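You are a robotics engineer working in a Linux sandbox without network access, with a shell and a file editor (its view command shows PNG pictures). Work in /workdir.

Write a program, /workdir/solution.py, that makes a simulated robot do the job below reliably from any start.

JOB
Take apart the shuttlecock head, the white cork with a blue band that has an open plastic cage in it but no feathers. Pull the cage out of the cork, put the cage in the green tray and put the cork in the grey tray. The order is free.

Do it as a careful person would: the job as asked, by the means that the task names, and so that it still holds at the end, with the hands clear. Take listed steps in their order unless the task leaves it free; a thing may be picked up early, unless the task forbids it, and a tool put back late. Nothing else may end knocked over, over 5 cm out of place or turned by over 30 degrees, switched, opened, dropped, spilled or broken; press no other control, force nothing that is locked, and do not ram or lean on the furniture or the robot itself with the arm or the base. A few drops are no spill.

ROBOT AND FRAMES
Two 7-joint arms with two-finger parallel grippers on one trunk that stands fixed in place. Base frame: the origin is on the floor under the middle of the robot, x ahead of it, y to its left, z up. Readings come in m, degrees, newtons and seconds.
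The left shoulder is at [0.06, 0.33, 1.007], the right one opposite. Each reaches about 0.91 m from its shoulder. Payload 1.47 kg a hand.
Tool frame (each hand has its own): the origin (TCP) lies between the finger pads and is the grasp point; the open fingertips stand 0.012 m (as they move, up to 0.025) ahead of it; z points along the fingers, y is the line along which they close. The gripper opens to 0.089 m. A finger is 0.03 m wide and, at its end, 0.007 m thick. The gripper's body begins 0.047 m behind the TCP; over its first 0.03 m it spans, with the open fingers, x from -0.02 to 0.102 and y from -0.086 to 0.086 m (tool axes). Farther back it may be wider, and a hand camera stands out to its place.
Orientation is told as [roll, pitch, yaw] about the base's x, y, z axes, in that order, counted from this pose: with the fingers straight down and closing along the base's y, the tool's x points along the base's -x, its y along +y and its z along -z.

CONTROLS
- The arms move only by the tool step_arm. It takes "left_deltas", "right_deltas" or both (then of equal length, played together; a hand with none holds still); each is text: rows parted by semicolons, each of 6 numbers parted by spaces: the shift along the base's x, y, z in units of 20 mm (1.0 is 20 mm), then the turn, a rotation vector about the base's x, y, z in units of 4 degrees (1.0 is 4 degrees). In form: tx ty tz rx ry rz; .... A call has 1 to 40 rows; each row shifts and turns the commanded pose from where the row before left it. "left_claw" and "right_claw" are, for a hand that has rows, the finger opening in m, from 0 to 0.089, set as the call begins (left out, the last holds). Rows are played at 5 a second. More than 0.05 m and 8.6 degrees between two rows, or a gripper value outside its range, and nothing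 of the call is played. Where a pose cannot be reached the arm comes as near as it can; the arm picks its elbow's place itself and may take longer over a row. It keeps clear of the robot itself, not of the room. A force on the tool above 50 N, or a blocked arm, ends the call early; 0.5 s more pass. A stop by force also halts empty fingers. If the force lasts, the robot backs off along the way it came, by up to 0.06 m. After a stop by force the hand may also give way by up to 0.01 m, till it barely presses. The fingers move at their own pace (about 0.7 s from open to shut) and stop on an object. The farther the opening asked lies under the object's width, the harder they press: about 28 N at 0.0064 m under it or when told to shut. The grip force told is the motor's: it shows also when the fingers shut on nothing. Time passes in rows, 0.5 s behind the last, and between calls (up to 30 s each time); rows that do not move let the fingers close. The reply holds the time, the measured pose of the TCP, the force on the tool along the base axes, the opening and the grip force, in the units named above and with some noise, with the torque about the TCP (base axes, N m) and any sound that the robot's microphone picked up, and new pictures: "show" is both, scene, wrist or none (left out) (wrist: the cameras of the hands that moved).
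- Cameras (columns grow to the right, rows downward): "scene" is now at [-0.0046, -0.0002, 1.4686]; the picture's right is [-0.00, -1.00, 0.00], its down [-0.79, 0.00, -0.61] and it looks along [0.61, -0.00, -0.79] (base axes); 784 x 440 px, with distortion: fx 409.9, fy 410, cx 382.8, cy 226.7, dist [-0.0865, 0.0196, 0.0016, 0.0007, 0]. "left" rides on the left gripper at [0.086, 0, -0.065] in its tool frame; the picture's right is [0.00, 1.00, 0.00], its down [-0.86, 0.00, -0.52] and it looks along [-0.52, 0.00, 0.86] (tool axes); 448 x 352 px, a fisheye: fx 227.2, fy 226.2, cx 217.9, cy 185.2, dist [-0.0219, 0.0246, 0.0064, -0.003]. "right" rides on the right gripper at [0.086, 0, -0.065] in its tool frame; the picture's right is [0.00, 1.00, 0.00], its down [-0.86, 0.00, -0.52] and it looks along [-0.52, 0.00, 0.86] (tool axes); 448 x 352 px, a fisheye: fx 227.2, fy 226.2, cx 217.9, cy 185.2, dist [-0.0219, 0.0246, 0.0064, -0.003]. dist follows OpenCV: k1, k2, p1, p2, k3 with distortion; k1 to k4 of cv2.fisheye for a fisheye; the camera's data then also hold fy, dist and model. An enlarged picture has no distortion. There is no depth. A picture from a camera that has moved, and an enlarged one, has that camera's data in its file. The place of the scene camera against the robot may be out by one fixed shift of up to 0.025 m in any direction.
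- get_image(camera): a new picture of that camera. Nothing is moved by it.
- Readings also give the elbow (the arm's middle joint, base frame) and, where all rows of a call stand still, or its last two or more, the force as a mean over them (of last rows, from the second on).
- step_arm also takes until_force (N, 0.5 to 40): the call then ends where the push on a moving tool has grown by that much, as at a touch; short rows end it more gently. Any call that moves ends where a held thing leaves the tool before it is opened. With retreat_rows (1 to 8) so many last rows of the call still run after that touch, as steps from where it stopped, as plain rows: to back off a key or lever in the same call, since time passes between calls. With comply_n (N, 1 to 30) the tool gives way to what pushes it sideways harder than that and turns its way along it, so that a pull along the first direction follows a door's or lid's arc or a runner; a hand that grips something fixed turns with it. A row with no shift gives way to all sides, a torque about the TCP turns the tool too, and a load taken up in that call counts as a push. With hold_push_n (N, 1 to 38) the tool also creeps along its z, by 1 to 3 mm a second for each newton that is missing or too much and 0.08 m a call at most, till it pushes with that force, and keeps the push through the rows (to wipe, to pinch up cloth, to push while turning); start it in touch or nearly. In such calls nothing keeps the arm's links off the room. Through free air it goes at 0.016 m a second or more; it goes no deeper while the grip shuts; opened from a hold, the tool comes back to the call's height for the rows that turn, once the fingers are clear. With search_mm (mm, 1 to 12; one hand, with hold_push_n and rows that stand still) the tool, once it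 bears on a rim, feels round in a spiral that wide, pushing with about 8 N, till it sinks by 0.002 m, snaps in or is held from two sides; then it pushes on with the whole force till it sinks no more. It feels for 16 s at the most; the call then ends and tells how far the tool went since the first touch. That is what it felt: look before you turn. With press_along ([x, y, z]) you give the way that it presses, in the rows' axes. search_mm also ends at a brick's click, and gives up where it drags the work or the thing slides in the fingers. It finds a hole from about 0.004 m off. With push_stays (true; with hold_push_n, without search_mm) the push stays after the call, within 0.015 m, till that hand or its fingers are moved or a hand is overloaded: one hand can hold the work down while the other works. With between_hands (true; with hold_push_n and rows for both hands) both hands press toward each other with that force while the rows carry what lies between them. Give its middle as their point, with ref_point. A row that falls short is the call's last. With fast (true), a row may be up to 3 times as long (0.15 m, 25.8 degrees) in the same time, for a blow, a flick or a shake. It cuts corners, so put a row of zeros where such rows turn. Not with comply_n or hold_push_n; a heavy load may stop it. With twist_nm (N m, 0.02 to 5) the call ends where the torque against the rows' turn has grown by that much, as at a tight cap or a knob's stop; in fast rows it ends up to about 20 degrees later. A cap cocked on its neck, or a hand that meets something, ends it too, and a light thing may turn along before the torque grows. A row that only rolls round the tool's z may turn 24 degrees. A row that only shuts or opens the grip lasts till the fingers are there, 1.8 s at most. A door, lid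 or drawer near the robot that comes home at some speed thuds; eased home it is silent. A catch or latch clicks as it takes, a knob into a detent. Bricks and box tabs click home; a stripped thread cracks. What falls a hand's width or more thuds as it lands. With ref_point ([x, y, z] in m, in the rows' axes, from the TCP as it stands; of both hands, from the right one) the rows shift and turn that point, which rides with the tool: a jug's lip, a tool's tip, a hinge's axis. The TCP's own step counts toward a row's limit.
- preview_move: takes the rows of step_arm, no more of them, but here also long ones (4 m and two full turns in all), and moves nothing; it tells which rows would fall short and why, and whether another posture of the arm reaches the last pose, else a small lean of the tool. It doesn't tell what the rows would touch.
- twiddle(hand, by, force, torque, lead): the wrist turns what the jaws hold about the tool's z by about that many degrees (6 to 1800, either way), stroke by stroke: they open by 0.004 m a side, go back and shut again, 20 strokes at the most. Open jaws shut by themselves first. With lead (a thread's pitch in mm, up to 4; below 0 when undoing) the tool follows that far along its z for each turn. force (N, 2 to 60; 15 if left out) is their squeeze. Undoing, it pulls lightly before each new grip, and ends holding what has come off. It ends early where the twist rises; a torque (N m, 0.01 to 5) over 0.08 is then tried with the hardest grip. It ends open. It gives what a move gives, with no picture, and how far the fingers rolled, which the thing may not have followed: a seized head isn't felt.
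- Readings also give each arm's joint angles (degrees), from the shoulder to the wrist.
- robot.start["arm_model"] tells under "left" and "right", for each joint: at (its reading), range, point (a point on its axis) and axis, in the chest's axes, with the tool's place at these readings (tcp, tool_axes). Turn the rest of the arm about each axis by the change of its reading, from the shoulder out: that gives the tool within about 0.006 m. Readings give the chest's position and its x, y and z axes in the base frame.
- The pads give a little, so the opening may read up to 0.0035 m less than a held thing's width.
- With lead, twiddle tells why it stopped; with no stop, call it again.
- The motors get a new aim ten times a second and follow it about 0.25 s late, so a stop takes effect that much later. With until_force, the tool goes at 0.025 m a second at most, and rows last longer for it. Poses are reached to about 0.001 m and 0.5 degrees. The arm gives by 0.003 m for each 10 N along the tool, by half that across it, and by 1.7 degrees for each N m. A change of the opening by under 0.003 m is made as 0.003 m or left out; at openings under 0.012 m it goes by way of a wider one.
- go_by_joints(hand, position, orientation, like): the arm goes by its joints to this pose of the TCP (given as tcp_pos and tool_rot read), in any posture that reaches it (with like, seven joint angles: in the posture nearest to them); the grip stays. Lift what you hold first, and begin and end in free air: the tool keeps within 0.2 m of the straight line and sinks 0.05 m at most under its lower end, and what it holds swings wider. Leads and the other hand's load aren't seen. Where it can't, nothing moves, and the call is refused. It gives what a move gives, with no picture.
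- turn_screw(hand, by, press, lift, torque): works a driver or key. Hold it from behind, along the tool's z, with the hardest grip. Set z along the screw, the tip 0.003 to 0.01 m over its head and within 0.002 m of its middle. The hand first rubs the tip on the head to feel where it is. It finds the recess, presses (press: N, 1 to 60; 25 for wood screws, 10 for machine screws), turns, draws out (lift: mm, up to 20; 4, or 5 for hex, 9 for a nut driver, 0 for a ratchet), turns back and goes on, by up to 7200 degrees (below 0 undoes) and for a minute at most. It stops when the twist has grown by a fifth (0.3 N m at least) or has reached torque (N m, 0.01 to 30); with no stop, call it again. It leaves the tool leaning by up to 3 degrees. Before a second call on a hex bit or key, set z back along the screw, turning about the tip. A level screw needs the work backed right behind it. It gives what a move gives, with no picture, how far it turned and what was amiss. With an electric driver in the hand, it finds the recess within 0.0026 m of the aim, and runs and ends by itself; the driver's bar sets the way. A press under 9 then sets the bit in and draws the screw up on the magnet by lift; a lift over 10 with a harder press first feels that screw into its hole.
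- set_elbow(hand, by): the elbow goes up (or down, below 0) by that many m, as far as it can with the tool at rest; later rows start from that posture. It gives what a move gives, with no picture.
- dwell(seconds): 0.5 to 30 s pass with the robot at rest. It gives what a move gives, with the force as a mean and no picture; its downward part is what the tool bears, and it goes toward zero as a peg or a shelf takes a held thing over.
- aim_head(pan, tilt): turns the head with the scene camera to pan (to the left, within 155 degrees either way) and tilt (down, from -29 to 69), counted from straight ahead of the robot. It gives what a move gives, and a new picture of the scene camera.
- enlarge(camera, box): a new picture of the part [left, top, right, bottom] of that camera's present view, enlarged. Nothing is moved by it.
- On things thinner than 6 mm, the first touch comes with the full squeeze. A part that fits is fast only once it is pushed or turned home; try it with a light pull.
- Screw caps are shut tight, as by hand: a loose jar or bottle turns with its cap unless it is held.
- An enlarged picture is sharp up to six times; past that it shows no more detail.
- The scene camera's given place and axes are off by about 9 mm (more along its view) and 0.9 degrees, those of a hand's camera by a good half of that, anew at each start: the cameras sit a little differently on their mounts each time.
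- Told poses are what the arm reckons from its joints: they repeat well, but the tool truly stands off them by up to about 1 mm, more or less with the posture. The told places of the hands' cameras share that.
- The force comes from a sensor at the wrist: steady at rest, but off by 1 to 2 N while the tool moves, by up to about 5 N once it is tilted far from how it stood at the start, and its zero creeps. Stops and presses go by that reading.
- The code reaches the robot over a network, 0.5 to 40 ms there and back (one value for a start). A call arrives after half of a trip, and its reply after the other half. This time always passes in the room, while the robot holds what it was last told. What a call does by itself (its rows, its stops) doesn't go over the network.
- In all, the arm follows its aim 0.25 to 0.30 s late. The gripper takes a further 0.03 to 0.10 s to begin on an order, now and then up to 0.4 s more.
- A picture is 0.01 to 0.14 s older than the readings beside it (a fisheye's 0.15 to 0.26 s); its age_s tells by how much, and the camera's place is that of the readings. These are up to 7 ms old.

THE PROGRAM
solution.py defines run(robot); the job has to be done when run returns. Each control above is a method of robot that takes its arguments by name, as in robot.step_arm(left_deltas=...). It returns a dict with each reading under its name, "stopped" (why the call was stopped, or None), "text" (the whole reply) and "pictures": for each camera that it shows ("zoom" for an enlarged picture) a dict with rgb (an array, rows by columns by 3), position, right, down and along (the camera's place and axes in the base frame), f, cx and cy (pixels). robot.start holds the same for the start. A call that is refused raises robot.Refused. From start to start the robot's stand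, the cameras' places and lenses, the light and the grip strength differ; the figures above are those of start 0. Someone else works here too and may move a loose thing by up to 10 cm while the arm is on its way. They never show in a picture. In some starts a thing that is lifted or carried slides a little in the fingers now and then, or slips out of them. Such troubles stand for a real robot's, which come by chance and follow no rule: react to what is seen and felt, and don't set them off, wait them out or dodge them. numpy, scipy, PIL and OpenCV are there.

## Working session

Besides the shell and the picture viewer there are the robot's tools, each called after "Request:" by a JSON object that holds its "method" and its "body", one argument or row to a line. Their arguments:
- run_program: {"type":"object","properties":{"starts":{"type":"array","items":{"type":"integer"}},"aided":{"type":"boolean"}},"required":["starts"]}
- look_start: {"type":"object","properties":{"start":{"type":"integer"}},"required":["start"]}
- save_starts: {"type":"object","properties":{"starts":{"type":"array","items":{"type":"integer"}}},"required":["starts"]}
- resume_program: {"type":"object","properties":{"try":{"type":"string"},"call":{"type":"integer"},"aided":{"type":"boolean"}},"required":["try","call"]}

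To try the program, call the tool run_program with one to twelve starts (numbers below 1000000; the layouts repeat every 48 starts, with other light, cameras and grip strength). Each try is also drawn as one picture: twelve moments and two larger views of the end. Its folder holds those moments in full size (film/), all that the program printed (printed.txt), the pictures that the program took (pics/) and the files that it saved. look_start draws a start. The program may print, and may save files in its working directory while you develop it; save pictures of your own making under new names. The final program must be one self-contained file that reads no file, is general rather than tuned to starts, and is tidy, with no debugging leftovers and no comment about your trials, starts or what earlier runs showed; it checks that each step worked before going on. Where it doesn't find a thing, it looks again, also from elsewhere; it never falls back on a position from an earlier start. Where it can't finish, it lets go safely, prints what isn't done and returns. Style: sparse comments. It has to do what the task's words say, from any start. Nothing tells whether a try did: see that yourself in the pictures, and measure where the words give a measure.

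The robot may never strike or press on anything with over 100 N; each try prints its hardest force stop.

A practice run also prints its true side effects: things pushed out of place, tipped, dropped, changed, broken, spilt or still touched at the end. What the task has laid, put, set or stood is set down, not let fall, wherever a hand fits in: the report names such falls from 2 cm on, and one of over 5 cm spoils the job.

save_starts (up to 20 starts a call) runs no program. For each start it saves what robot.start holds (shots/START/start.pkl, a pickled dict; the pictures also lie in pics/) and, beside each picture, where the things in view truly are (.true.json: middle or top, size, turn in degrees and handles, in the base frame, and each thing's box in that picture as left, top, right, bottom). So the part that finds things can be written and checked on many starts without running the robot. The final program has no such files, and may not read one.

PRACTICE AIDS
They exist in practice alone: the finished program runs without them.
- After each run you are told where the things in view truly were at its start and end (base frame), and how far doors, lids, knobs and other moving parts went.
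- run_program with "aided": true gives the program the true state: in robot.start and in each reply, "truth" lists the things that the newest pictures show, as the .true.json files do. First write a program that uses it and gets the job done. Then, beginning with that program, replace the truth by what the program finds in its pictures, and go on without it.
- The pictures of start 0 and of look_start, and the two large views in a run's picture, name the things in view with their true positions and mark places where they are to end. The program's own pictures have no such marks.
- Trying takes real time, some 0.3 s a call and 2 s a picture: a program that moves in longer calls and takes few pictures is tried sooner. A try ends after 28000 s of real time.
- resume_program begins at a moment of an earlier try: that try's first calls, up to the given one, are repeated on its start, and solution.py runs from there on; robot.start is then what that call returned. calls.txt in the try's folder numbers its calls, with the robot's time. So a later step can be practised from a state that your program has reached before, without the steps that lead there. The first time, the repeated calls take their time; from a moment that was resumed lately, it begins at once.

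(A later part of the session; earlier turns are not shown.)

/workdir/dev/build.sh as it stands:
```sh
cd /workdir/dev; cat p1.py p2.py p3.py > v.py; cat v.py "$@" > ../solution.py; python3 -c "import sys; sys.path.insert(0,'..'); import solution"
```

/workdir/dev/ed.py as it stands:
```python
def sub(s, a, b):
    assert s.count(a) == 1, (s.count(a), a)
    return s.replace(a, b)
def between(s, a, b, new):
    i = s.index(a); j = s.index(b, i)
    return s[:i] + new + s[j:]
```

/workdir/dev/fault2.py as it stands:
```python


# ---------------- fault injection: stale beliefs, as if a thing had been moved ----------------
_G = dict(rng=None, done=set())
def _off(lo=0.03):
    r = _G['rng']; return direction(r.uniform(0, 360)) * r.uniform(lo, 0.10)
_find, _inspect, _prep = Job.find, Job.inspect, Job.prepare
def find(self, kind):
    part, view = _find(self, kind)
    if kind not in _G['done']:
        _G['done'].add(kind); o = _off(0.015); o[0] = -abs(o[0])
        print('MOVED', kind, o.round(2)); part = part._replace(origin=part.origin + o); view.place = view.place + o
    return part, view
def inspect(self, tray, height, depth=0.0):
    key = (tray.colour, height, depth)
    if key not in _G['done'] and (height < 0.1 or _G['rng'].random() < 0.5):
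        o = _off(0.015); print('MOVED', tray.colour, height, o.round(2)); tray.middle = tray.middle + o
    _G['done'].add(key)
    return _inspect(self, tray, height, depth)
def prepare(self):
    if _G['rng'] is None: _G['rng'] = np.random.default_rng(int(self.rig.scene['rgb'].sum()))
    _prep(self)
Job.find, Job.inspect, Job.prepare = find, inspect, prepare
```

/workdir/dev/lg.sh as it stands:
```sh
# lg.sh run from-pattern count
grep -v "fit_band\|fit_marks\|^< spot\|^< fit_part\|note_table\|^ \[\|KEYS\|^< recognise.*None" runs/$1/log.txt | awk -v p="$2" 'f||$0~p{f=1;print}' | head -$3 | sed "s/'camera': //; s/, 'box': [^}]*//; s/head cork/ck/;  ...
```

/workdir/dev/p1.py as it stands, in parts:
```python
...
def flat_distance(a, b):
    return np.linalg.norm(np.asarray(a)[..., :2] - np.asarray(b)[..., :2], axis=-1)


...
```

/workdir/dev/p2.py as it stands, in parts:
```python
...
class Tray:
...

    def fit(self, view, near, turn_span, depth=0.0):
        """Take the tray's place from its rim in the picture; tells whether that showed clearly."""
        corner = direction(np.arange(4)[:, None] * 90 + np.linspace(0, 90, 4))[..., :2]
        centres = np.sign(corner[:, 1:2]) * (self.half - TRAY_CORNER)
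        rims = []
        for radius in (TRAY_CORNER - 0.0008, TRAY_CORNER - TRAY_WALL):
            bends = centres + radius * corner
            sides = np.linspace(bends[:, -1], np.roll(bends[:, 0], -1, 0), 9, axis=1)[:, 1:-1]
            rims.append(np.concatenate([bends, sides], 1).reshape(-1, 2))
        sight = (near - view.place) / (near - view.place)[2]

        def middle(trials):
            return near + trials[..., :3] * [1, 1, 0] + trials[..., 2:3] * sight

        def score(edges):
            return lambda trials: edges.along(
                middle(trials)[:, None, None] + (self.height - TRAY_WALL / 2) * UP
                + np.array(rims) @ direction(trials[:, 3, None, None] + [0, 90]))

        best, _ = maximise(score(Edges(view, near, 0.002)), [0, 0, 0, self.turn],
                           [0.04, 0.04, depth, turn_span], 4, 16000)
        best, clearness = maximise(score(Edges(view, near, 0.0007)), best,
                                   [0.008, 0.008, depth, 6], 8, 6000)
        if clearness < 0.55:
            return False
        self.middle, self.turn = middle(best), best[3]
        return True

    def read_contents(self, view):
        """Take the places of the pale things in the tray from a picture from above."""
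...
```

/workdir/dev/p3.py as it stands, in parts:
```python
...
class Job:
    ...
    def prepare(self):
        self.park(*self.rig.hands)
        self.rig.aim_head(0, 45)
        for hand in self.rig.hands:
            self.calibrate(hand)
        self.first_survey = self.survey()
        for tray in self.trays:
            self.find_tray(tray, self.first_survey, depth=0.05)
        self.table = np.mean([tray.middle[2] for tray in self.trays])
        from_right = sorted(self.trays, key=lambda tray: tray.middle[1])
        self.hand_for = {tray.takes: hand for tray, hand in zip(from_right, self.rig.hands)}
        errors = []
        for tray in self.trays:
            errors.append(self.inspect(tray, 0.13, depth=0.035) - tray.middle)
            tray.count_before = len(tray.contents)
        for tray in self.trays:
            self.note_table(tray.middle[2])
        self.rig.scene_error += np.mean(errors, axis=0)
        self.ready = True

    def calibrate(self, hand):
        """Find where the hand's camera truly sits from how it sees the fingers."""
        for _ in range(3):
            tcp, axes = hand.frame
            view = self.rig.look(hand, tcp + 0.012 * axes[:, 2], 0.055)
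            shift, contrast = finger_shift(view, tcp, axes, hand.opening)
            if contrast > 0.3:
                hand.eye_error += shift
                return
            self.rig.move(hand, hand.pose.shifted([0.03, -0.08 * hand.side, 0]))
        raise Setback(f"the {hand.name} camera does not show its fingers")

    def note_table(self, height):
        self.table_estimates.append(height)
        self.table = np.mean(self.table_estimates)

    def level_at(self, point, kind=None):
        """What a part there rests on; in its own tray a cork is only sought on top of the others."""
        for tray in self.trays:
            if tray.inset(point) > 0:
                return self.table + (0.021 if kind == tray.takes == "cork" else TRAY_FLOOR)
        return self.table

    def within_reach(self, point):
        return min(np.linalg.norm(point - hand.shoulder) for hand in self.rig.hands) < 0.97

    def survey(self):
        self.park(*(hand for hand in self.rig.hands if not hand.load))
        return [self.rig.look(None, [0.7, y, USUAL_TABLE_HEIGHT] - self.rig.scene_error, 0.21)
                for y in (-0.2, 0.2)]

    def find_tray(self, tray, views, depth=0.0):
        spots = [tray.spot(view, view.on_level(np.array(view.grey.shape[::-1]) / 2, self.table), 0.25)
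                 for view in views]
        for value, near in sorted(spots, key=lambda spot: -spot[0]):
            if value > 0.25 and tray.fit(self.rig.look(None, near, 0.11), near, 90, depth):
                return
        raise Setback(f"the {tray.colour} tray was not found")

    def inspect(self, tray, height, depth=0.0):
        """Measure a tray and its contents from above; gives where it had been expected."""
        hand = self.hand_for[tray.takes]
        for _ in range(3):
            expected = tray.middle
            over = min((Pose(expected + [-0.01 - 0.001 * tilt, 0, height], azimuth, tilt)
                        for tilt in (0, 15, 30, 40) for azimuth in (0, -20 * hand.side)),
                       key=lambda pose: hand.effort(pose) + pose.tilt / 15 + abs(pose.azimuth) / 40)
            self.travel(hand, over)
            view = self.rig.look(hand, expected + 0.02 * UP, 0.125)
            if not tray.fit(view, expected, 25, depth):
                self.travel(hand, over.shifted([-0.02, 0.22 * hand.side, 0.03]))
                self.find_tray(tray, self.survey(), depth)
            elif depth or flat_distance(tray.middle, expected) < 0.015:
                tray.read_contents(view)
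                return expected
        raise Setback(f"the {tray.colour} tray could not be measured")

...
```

```bash
cd /workdir/dev && python3 - <<'E'
from ed import *
s=open('p3.py').read()
s=between(s,"        self.first_survey = self.survey()\n","    def calibrate(self",'''        for _ in range(3):
            errors = self.locate_trays()
            if flat_distance(*errors) < 0.025:  # otherwise a tray was moved meanwhile
                break
        self.rig.scene_error += errors.mean(0)
        for tray in self.trays:
            self.note_table(tray.middle[2])
            tray.count_before = len(tray.contents)
        self.ready = True

    def locate_trays(self):
        """Find the trays from afar, then from near; gives how far the head's camera was out."""
        self.first_survey = self.survey()
        for tray in self.trays:
            self.find_tray(tray, self.first_survey, depth=0.05)
        from_afar = np.array([tray.middle for tray in self.trays])
        self.table = from_afar[:, 2].mean()
        from_right = sorted(self.trays, key=lambda tray: tray.middle[1])
        self.hand_for = {tray.takes: hand for tray, hand in zip(from_right, self.rig.hands)}
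        for tray in self.trays:
            self.inspect(tray, 0.13, depth=0.035)
        return from_afar - [tray.middle for tray in self.trays]

''')
s=sub(s,'''    def inspect(self, tray, height, depth=0.0):
        """Measure a tray and its contents from above; gives where it had been expected."""
        hand = self.hand_for[tray.takes]
        for _ in range(3):
            expected = tray.middle
''','''    def inspect(self, tray, height, depth=0.003):
        """Measure a tray and its contents from straight above."""
        hand = self.hand_for[tray.takes]
        for _ in range(4):
            expected = np.append(tray.middle[:2], self.table)
''')
s=sub(s,'''            elif depth or flat_distance(tray.middle, expected) < 0.015:
                tray.read_contents(view)
                return expected
''','''            elif flat_distance(tray.middle, expected) < 0.018:
                tray.read_contents(view)
                return
''')
s=sub(s,"self.find_tray(tray, self.survey(), depth)\n","self.find_tray(tray, self.survey(), depth)\n")
s=sub(s,"def find_tray(self, tray, views, depth=0.0):","def find_tray(self, tray, views, depth):")
open('p3.py','w').write(s)
s=open('p2.py').read()
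s=sub(s,"def fit(self, view, near, turn_span, depth=0.0):","def fit(self, view, near, turn_span, depth):")
open('p2.py','w').write(s)
E
sh build.sh wrap.py fault2.py
```

```text
(no output)
```

Request:
{"method": "run_program", "body": {
  "starts": [107,108,109],
  "aided": true
}}

```text
start 107: the program ran to its end; ended at 163 s after 91 calls; force stops 0; side effects: none; picture: runs/015_start107/film.png
truly, at the start (base frame, m): head cork middle [0.723, 0.011, 0.763], turned 84.0 degrees; stalk frame middle [0.726, 0.037, 0.766], turned 84.0 degrees; frames tray middle [0.57, 0.18, 0.767], turned -90.0 degrees; corks tray middle [0.59, -0.2, 0.765], turned -90.0 degrees; stalk frame middle [0.575, 0.225, 0.774], turned -90.0 degrees; blue-banded cork middle [0.572, -0.161, 0.765], turned 70.0 degrees; feather middle [0.617, 0.33, 0.761], turned -140.0 degrees; blue-banded cork middle [0.603, -0.196, 0.765], turned -55.0 degrees; blue-banded cork middle [0.599, -0.229, 0.765], turned -40.0 degrees; feather middle [0.591, 0.375, 0.761], turned -122.0 degrees; feather middle [0.61, 0.333, 0.752], turned -170.0 degrees; feather middle [0.627, 0.331, 0.762], turned -145.0 degrees; blue-banded cork middle [0.607, -0.163, 0.765], turned -70.0 degrees; feather middle [0.619, 0.364, 0.768], turned 175.0 degrees; feather middle [0.612, 0.35, 0.752], turned -172.0 degrees; feather middle [0.603, 0.366, 0.753], turned -170.0 degrees
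truly, at the end (base frame, m): head cork middle [0.565, -0.226, 0.766], turned 0.0 degrees; stalk frame middle [0.56, 0.144, 0.769], turned -58.0 degrees; frames tray middle [0.57, 0.18, 0.767], turned -90.0 degrees; corks tray middle [0.59, -0.2, 0.765], turned -90.0 degrees; feather middle [0.628, 0.423, 0.759], turned 120.0 degrees; feather middle [0.607, 0.4, 0.762], turned 153.0 degrees; feather middle [0.619, 0.382, 0.767], turned 157.0 degrees; feather middle [0.634, 0.393, 0.764], turned -154.0 degrees; feather middle [0.633, 0.426, 0.755], turned 176.0 degrees; feather middle [0.625, 0.404, 0.761], turned 178.0 degrees; feather middle [0.633, 0.41, 0.757], turned 142.0 degrees; feather middle [0.602, 0.441, 0.752], turned 178.0 degrees; feather middle [0.6, 0.425, 0.752], turned 167.0 degrees; feather middle [0.654, 0.429, 0.754], turned 136.0 degrees; feather middle [0.656, 0.374, 0.766], turned 172.0 degrees; feather middle [0.619, 0.364, 0.768], turned 175.0 degrees
MOVED head [-0.08 -0.03  0.  ]
Setback: the head is no longer where it was seen
MOVED green 0.078 [ 0.07 -0.02  0.  ]
MOVED grey 0.078 [0.07 0.04 0.  ]
Done.

start 108: the program ran to its end; ended at 166 s after 94 calls; force stops 0; side effects: none; picture: runs/015_start108/film.png
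truly, at the start (base frame, m): head cork middle [0.823, 0.011, 0.763], turned 84.0 degrees; stalk frame middle [0.826, 0.037, 0.766], turned 84.0 degrees; frames tray middle [0.67, 0.18, 0.767], turned -90.0 degrees; corks tray middle [0.69, -0.2, 0.765], turned -90.0 degrees; blue-banded cork middle [0.672, -0.161, 0.765], turned 70.0 degrees; blue-banded cork middle [0.703, -0.196, 0.765], turned -55.0 degrees; blue-banded cork middle [0.699, -0.229, 0.765], turned -40.0 degrees; blue-banded cork middle [0.707, -0.163, 0.765], turned -70.0 degrees; stalk frame middle [0.675, 0.225, 0.774], turned -90.0 degrees
truly, at the end (base frame, m): head cork middle [0.665, -0.206, 0.766], turned 7.0 degrees; stalk frame middle [0.674, 0.162, 0.774], turned -131.0 degrees; frames tray middle [0.67, 0.18, 0.767], turned -90.0 degrees; corks tray middle [0.69, -0.2, 0.765], turned -90.0 degrees; feather middle [0.702, 0.441, 0.752], turned 178.0 degrees; feather middle [0.7, 0.425, 0.752], turned 167.0 degrees; feather middle [0.707, 0.4, 0.762], turned 153.0 degrees; feather middle [0.694, 0.396, 0.752], turned -174.0 degrees; feather middle [0.719, 0.382, 0.767], turned 157.0 degrees; feather middle [0.691, 0.375, 0.761], turned -122.0 degrees; feather middle [0.725, 0.404, 0.761], turned 178.0 degrees; feather middle [0.697, 0.376, 0.753], turned -168.0 degrees; feather middle [0.728, 0.423, 0.759], turned 120.0 degrees; feather middle [0.719, 0.364, 0.768], turned 175.0 degrees; feather middle [0.733, 0.426, 0.755], turned 176.0 degrees; feather middle [0.734, 0.393, 0.764], turned -154.0 degrees
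MOVED grey 0.13 [ 0.02 -0.01  0.  ]
MOVED head [-0.01 -0.06  0.  ]
Setback: the head is no longer where it was seen
MOVED green 0.078 [ 0.07 -0.03  0.  ]
MOVED grey 0.078 [-0.05  0.01  0.  ]
MOVED grey 0.13 [ 0.04 -0.09  0.  ]
Done.

start 109: the program ran to its end; ended at 151 s after 84 calls; force stops 0; side effects: none; picture: runs/015_start109/film.png
truly, at the start (base frame, m): head cork middle [0.773, 0.011, 0.763], turned 84.0 degrees; stalk frame middle [0.776, 0.037, 0.766], turned 84.0 degrees; frames tray middle [0.62, 0.18, 0.767], turned -90.0 degrees; corks tray middle [0.64, -0.2, 0.765], turned -90.0 degrees; stalk frame middle [0.625, 0.225, 0.774], turned -90.0 degrees; blue-banded cork middle [0.622, -0.161, 0.765], turned 70.0 degrees; feather middle [0.667, 0.33, 0.761], turned -140.0 degrees; feather middle [0.66, 0.333, 0.752], turned -170.0 degrees; feather middle [0.641, 0.375, 0.761], turned -122.0 degrees; blue-banded cork middle [0.649, -0.229, 0.765], turned -40.0 degrees; feather middle [0.677, 0.331, 0.762], turned -145.0 degrees; blue-banded cork middle [0.653, -0.196, 0.765], turned -55.0 degrees; feather middle [0.662, 0.35, 0.752], turned -172.0 degrees; feather middle [0.647, 0.376, 0.753], turned -168.0 degrees; feather middle [0.669, 0.364, 0.768], turned 175.0 degrees; blue-banded cork middle [0.657, -0.163, 0.765], turned -70.0 degrees
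truly, at the end (base frame, m): head cork middle [0.616, -0.224, 0.766], turned 1.0 degrees; stalk frame middle [0.612, 0.145, 0.769], turned -139.0 degrees; frames tray middle [0.62, 0.18, 0.767], turned -90.0 degrees; corks tray middle [0.64, -0.2, 0.765], turned -90.0 degrees; feather middle [0.657, 0.4, 0.762], turned 153.0 degrees; feather middle [0.652, 0.441, 0.752], turned 178.0 degrees; feather middle [0.65, 0.425, 0.752], turned 167.0 degrees; feather middle [0.669, 0.382, 0.767], turned 157.0 degrees; feather middle [0.678, 0.423, 0.759], turned 120.0 degrees; feather middle [0.679, 0.433, 0.758], turned 122.0 degrees; feather middle [0.675, 0.404, 0.761], turned 178.0 degrees; feather middle [0.644, 0.396, 0.752], turned -174.0 degrees; feather middle [0.683, 0.426, 0.755], turned 176.0 degrees; feather middle [0.684, 0.393, 0.764], turned -154.0 degrees; feather middle [0.683, 0.41, 0.757], turned 142.0 degrees; feather middle [0.669, 0.364, 0.768], turned 175.0 degrees
MOVED green 0.13 [0.05 0.01 0.  ]
MOVED head [-0.03 -0.    0.  ]
MOVED green 0.078 [ 0.02 -0.07  0.  ]
MOVED grey 0.078 [-0.09  0.02  0.  ]
Done.
```

View /workdir/runs/015_start108/film.png

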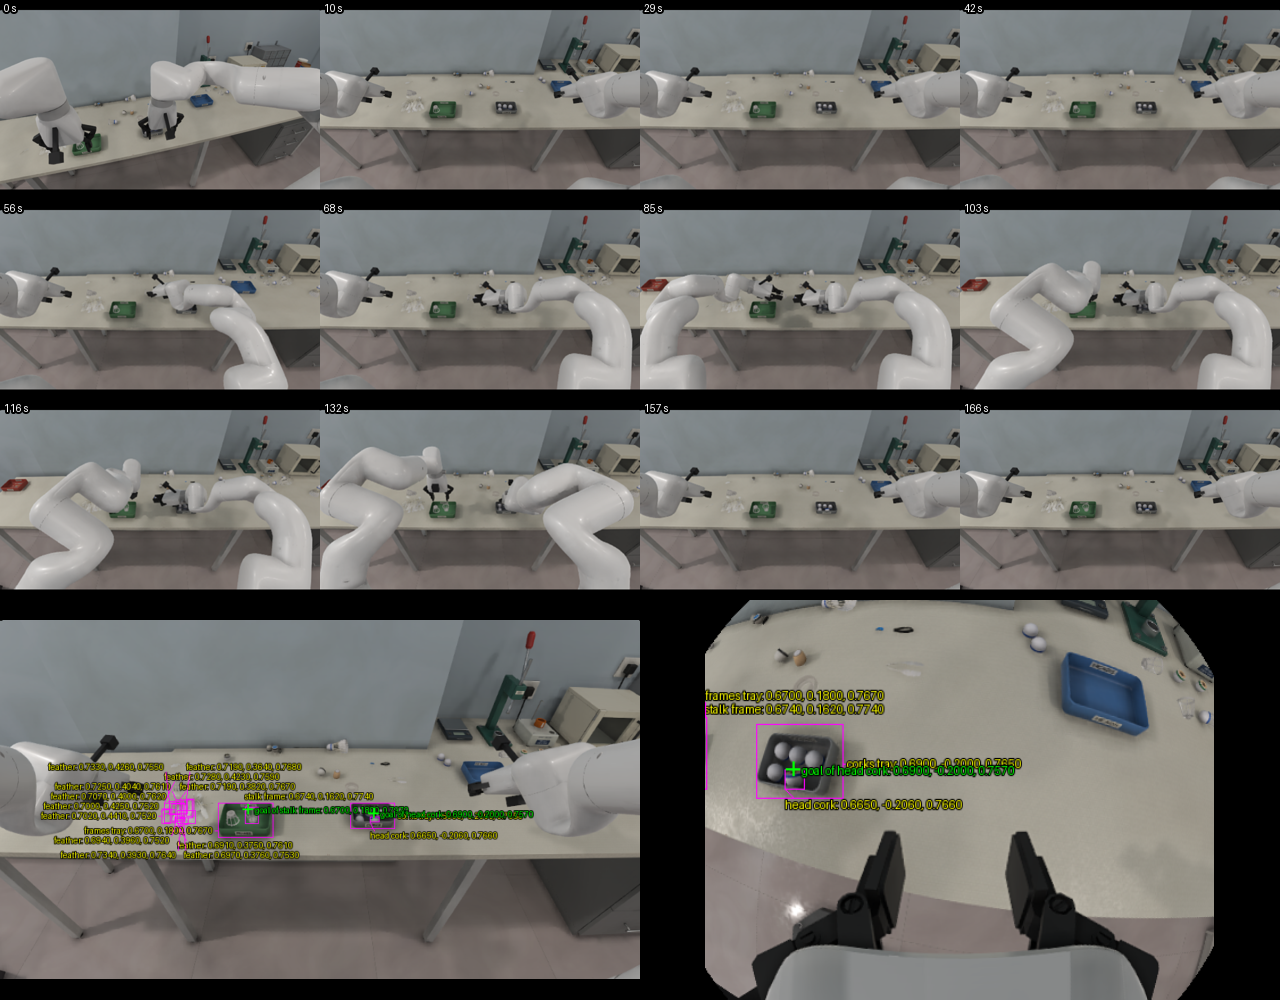

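```bash
cd /workdir && sh dev/lg.sh 015_start108 "> present" 60
```

```text
> present . right
  #39 s 62.5 ('r' [0.8157 0.0026 0.8253] [0.3 55.9 -126.9] [0.0 0.2 -0.5] 0.0284 [11 64 19 61 59 18 -92])
  #40 s 63.6 ('r' [0.8157 0.0026 0.8251] [0.3 55.9 -126.9] [0.1 0.2 -0.3] 0.0284 [11 64 19 61 59 18 -92])
  #41 pic17 {'right'} [('ck' [0.826 0.013 0.81] 81) ('cg' [0.834 0.038 0.814] 81)]
< fit_held . (head [0.8232 0.0138 0.8091] [0.125  0.9797 0.1564]) => (head [0.8271 0.0151 0.8087] [0.3059 0.9396 0.1535])
< measure_load . right => True
  #42 s 67.0 ('r' [0.7103 -0.0292 0.8219] [0.2 67.9 -110.0] [-0.3 0.1 0.1] 0.0284 [-14 55 38 90 76 31 -133])
> pull_apart . right left
  #43 s 68.3 ('l' [0.6003 0.45 0.9566] [0.0 40.0 170.0] [0.3 -0.4 0.0] 0.0698 [-21 0 8 131 54 18 -71])
  #44 s 72.1 ('l' [0.7197 0.0806 0.8427] [-0.1 69.7 90.0] [0.3 -0.2 -0.3] 0.0698 [-8 60 20 69 60 66 -122])
  #45 pic18 {'right'} [('ck' [0.718 -0.014 0.81] 70) ('cg' [0.718 0.011 0.819] 70) ('stalk frame' [0.675 0.225 0.774] 180)]
< fit_held . (head [ 0.7187 -0.0111  0.8094] [0.0003 0.9387 0.3447]) => (head [ 0.7181 -0.0112  0.8096] [0.0089 0.9366 0.3504])
< measure_load . right => True
  #46 s 74.5 ('l' [0.7194 0.061 0.8366] [-0.2 69.7 89.5] [-0.3 0.1 -0.4] 0.0698 [-6 62 20 68 60 65 -121])
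  #47 s 75.7 ('l' [0.7184 0.0624 0.8367] [-0.1 69.2 89.5] [-0.1 -0.1 -0.2] 0.0698 [-6 61 20 68 60 65 -121])
  #48 s 78.0 ('l' [0.7186 0.0391 0.8279] [-0.1 69.2 89.5] [0.0 -0.4 -0.2] 0.0698 [-4 63 21 67 60 63 -121])
  #49 s 79.5 ('l' [0.7181 0.0393 0.8277] [0.0 69.1 89.4] [-1.1 -0.3 -0.3] 0.0385 [-4 63 20 67 60 63 -121])
  #50 s 82.9 ('l' [0.7136 0.0586 0.837] [0.8 69.4 89.4] [0.9 -15.3 -7.6] 0.0385 [-7 61 20 68 59 66 -121])
  #51 s 84.9 ('l' [0.7184 0.0851 0.8456] [0.0 69.2 89.4] [-0.2 0.0 -0.3] 0.0385 [-9 60 20 69 59 67 -121])
  >> heard: pop
> serve . <green [0.6694 0.1801 0.7502] 0.0 n=1>
> place . left <green [0.6694 0.1801 0.7502] 0.0 n=1>
> inspect . <green [0.6694 0.1801 0.7502] 0.0 n=1> 0.0780
  #52 s 89.2 ('l' [0.7292 0.1486 0.8452] [0.1 -0.4 179.9] [0.0 -0.3 -0.9] 0.0385 [29 58 -29 54 25 74 5])
  #53 pic19 {'left'} [('ck' [0.718 -0.012 0.81] 69) ('cg' [0.73 0.148 0.819] 5) ('stalk frame' [0.675 0.225 0.774] 180)]
< fit <green [0.7399 0.1481 0.7502] 0.0 n=1> . [0.7399 0.1481 0.7487] 25 0.0000 => False
  #54 s 94.0 ('l' [0.7094 0.369 0.858] [0.1 -0.4 179.9] [-0.3 -0.5 -0.2] 0.0385 [18 47 -32 74 25 67 -16])
  #55 pic20 {'scene'} [('ck' [0.718 -0.012 0.81] 69) ('cg' [0.711 0.368 0.832] 5)]
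  #56 pic21 {'scene'} [('ck' [0.718 -0.012 0.81] 69) ('cg' [0.711 0.368 0.832] 5)]
> find_tray . <green [0.7399 0.1481 0.7502] 0.0 n=1> (. .) 0.0000
  #57 pic22 {'scene'} [('ck' [0.718 -0.012 0.81] 69) ('cg' [0.711 0.368 0.832] 5)]
< fit <green [0.6695 0.1791 0.7487] -0.1 n=1> . [0.6705 0.1787 0.7487] 90 0.0000 => True
  #58 s 99.0 ('l' [0.6585 0.1798 0.8463] [0.1 -0.4 179.9] [0.0 -0.5 0.1] 0.0385 [38 40 -32 87 23 60 0])
  #59 pic23 {'left'} [('ck' [0.718 -0.012 0.81] 69) ('cg' [0.66 0.179 0.82] 5) ('stalk frame' [0.675 0.225 0.774] 180)]
< fit <green [0.6698 0.1801 0.7487] -0.2 n=1> . [0.6695 0.1791 0.7487] 25 0.0000 => True
< placing_pose . left <green [0.6698 0.1801 0.7487] -0.2 n=1> => ([0.6643 0.1523 0.8014] 48.4351 19.2446)
  #60 s 103.2 ('l' [0.6633 0.1523 0.8457] [0.0 19.0 -131.8] [-0.1 0.0 -0.1] 0.0385 [61 46 -50 94 22 48 57])
  #61 s 104.3 ('l' [0.6646 0.1527 0.8443] [0.0 19.0 -131.8] [-0.3 -0.4 -0.2] 0.0385 [61 46 -50 94 22 48 57])
  #62 s 106.9 ('l' [0.6647 0.1531 0.8131] [0.0 19.0 -131.8] [0.0 -0.4 0.2] 0.0385 [59 49 -48 94 23 45 57])
  #63 s 109.6 ('l' [0.6643 0.1524 0.8014] [0.0 19.0 -131.8] [0.0 -0.5 -0.4] 0.0385 [60 51 -48 94 25 44 56])
  #64 s 111.0 ('l' [0.6643 0.1523 0.8014] [0.0 19.0 -131.3] [0.2 -0.6 -0.3] 0.0464 [60 51 -49 94 25 44 57])
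  #65 s 113.8 ('l' [0.6648 0.1521 0.8551] [0.0 19.0 -131.3] [-0.3 -0.3 -0.2] 0.0464 [61 46 -52 93 22 50 57])
  #66 s 114.9 ('l' [0.6647 0.1522 0.8549] [0.0 19.0 -131.3] [-0.3 -0.2 -0.4] 0.0464 [61 46 -52 93 22 50 57])
  #67 s 116.5 ('l' [0.6647 0.1522 0.8549] [0.0 19.0 -131.3] [-0.1 -0.3 -0.3] 0.0706 [61 46 -52 93 22 50 57])
> inspect . <green [0.6698 0.1801 0.7487] -0.2 n=1> 0.1300
  #68 s 119.0 ('l' [0.6597 0.1814 0.8784] [0.1 -0.2 -180.0] [0.0 -0.5 0.2] 0.0706 [39 38 -33 85 22 64 1])
  #69 pic24 {'left'} [('ck' [0.718 -0.012 0.81] 69) ('cg' [0.674 0.162 0.774] 0) ('stalk frame' [0.675 0.225 0.774] 180)]
< fit <green [0.6696 0.1796 0.7487] -0.1 n=1> . [0.6698 0.1801 0.7487] 25 0.0000 => True
> serve . <grey [ 0.6882 -0.2025  0.7472] -0.2 n=4>
> place . right <grey [ 0.6882 -0.2025  0.7472] -0.2 n=4>
> inspect . <grey [ 0.6882 -0.2025  0.7472] -0.2 n=4> 0.0780
  #70 s 123.7 ('r' [0.6245 -0.1912 0.8356] [-0.1 -0.2 180.0] [0.2 0.2 -0.6] 0.0266 [43 35 -35 98 24 55 -1])
  #71 pic25 {'right'} [('ck' [0.621 -0.192 0.814] 135) ('cg' [0.674 0.162 0.774] 0) ('stalk frame' [0.675 0.225 0.774] 180)]
< fit <grey [ 0.6898 -0.1995  0.7487] -0.1 n=4> . [ 0.6349 -0.1903  0.7487] 25 0.0000 => True
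  #72 s 126.1 ('r' [0.6794 -0.1994 0.835] [-0.1 -0.1 -180.0] [-0.3 0.2 -0.1] 0.0266 [35 44 -32 82 25 61 -2])
  #73 pic26 {'right'} [('ck' [0.676 -0.2 0.813] 135) ('cg' [0.674 0.162 0.774] 0) ('stalk frame' [0.675 0.225 0.774] 180)]
< fit <grey [ 0.6885 -0.1996  0.7487] 0.2 n=4> . [ 0.6898 -0.1995  0.7487] 25 0.0000 => True
  #74 pic27 {'right'} [('ck' [0.676 -0.2 0.813] 135) ('cg' [0.674 0.162 0.774] 0) ('stalk frame' [0.675 0.225 0.774] 180)]
< fit_held . (cork [ 0.6754 -0.2003  0.8122] [ 0.6557  0.3156 -0.6859]) => (cork [ 0.676  -0.2004  0.8104] [ 0.6779  0.2261 -0.6995])
< measure_load . right => True
```

```bash
cd /workdir && sed -i 's/def inspect(self, tray, height, depth=0.0)/def inspect(self, tray, height, depth=0.003)/' dev/fault2.py && sh dev/build.sh wrap.py
```

```text
(no output)
```

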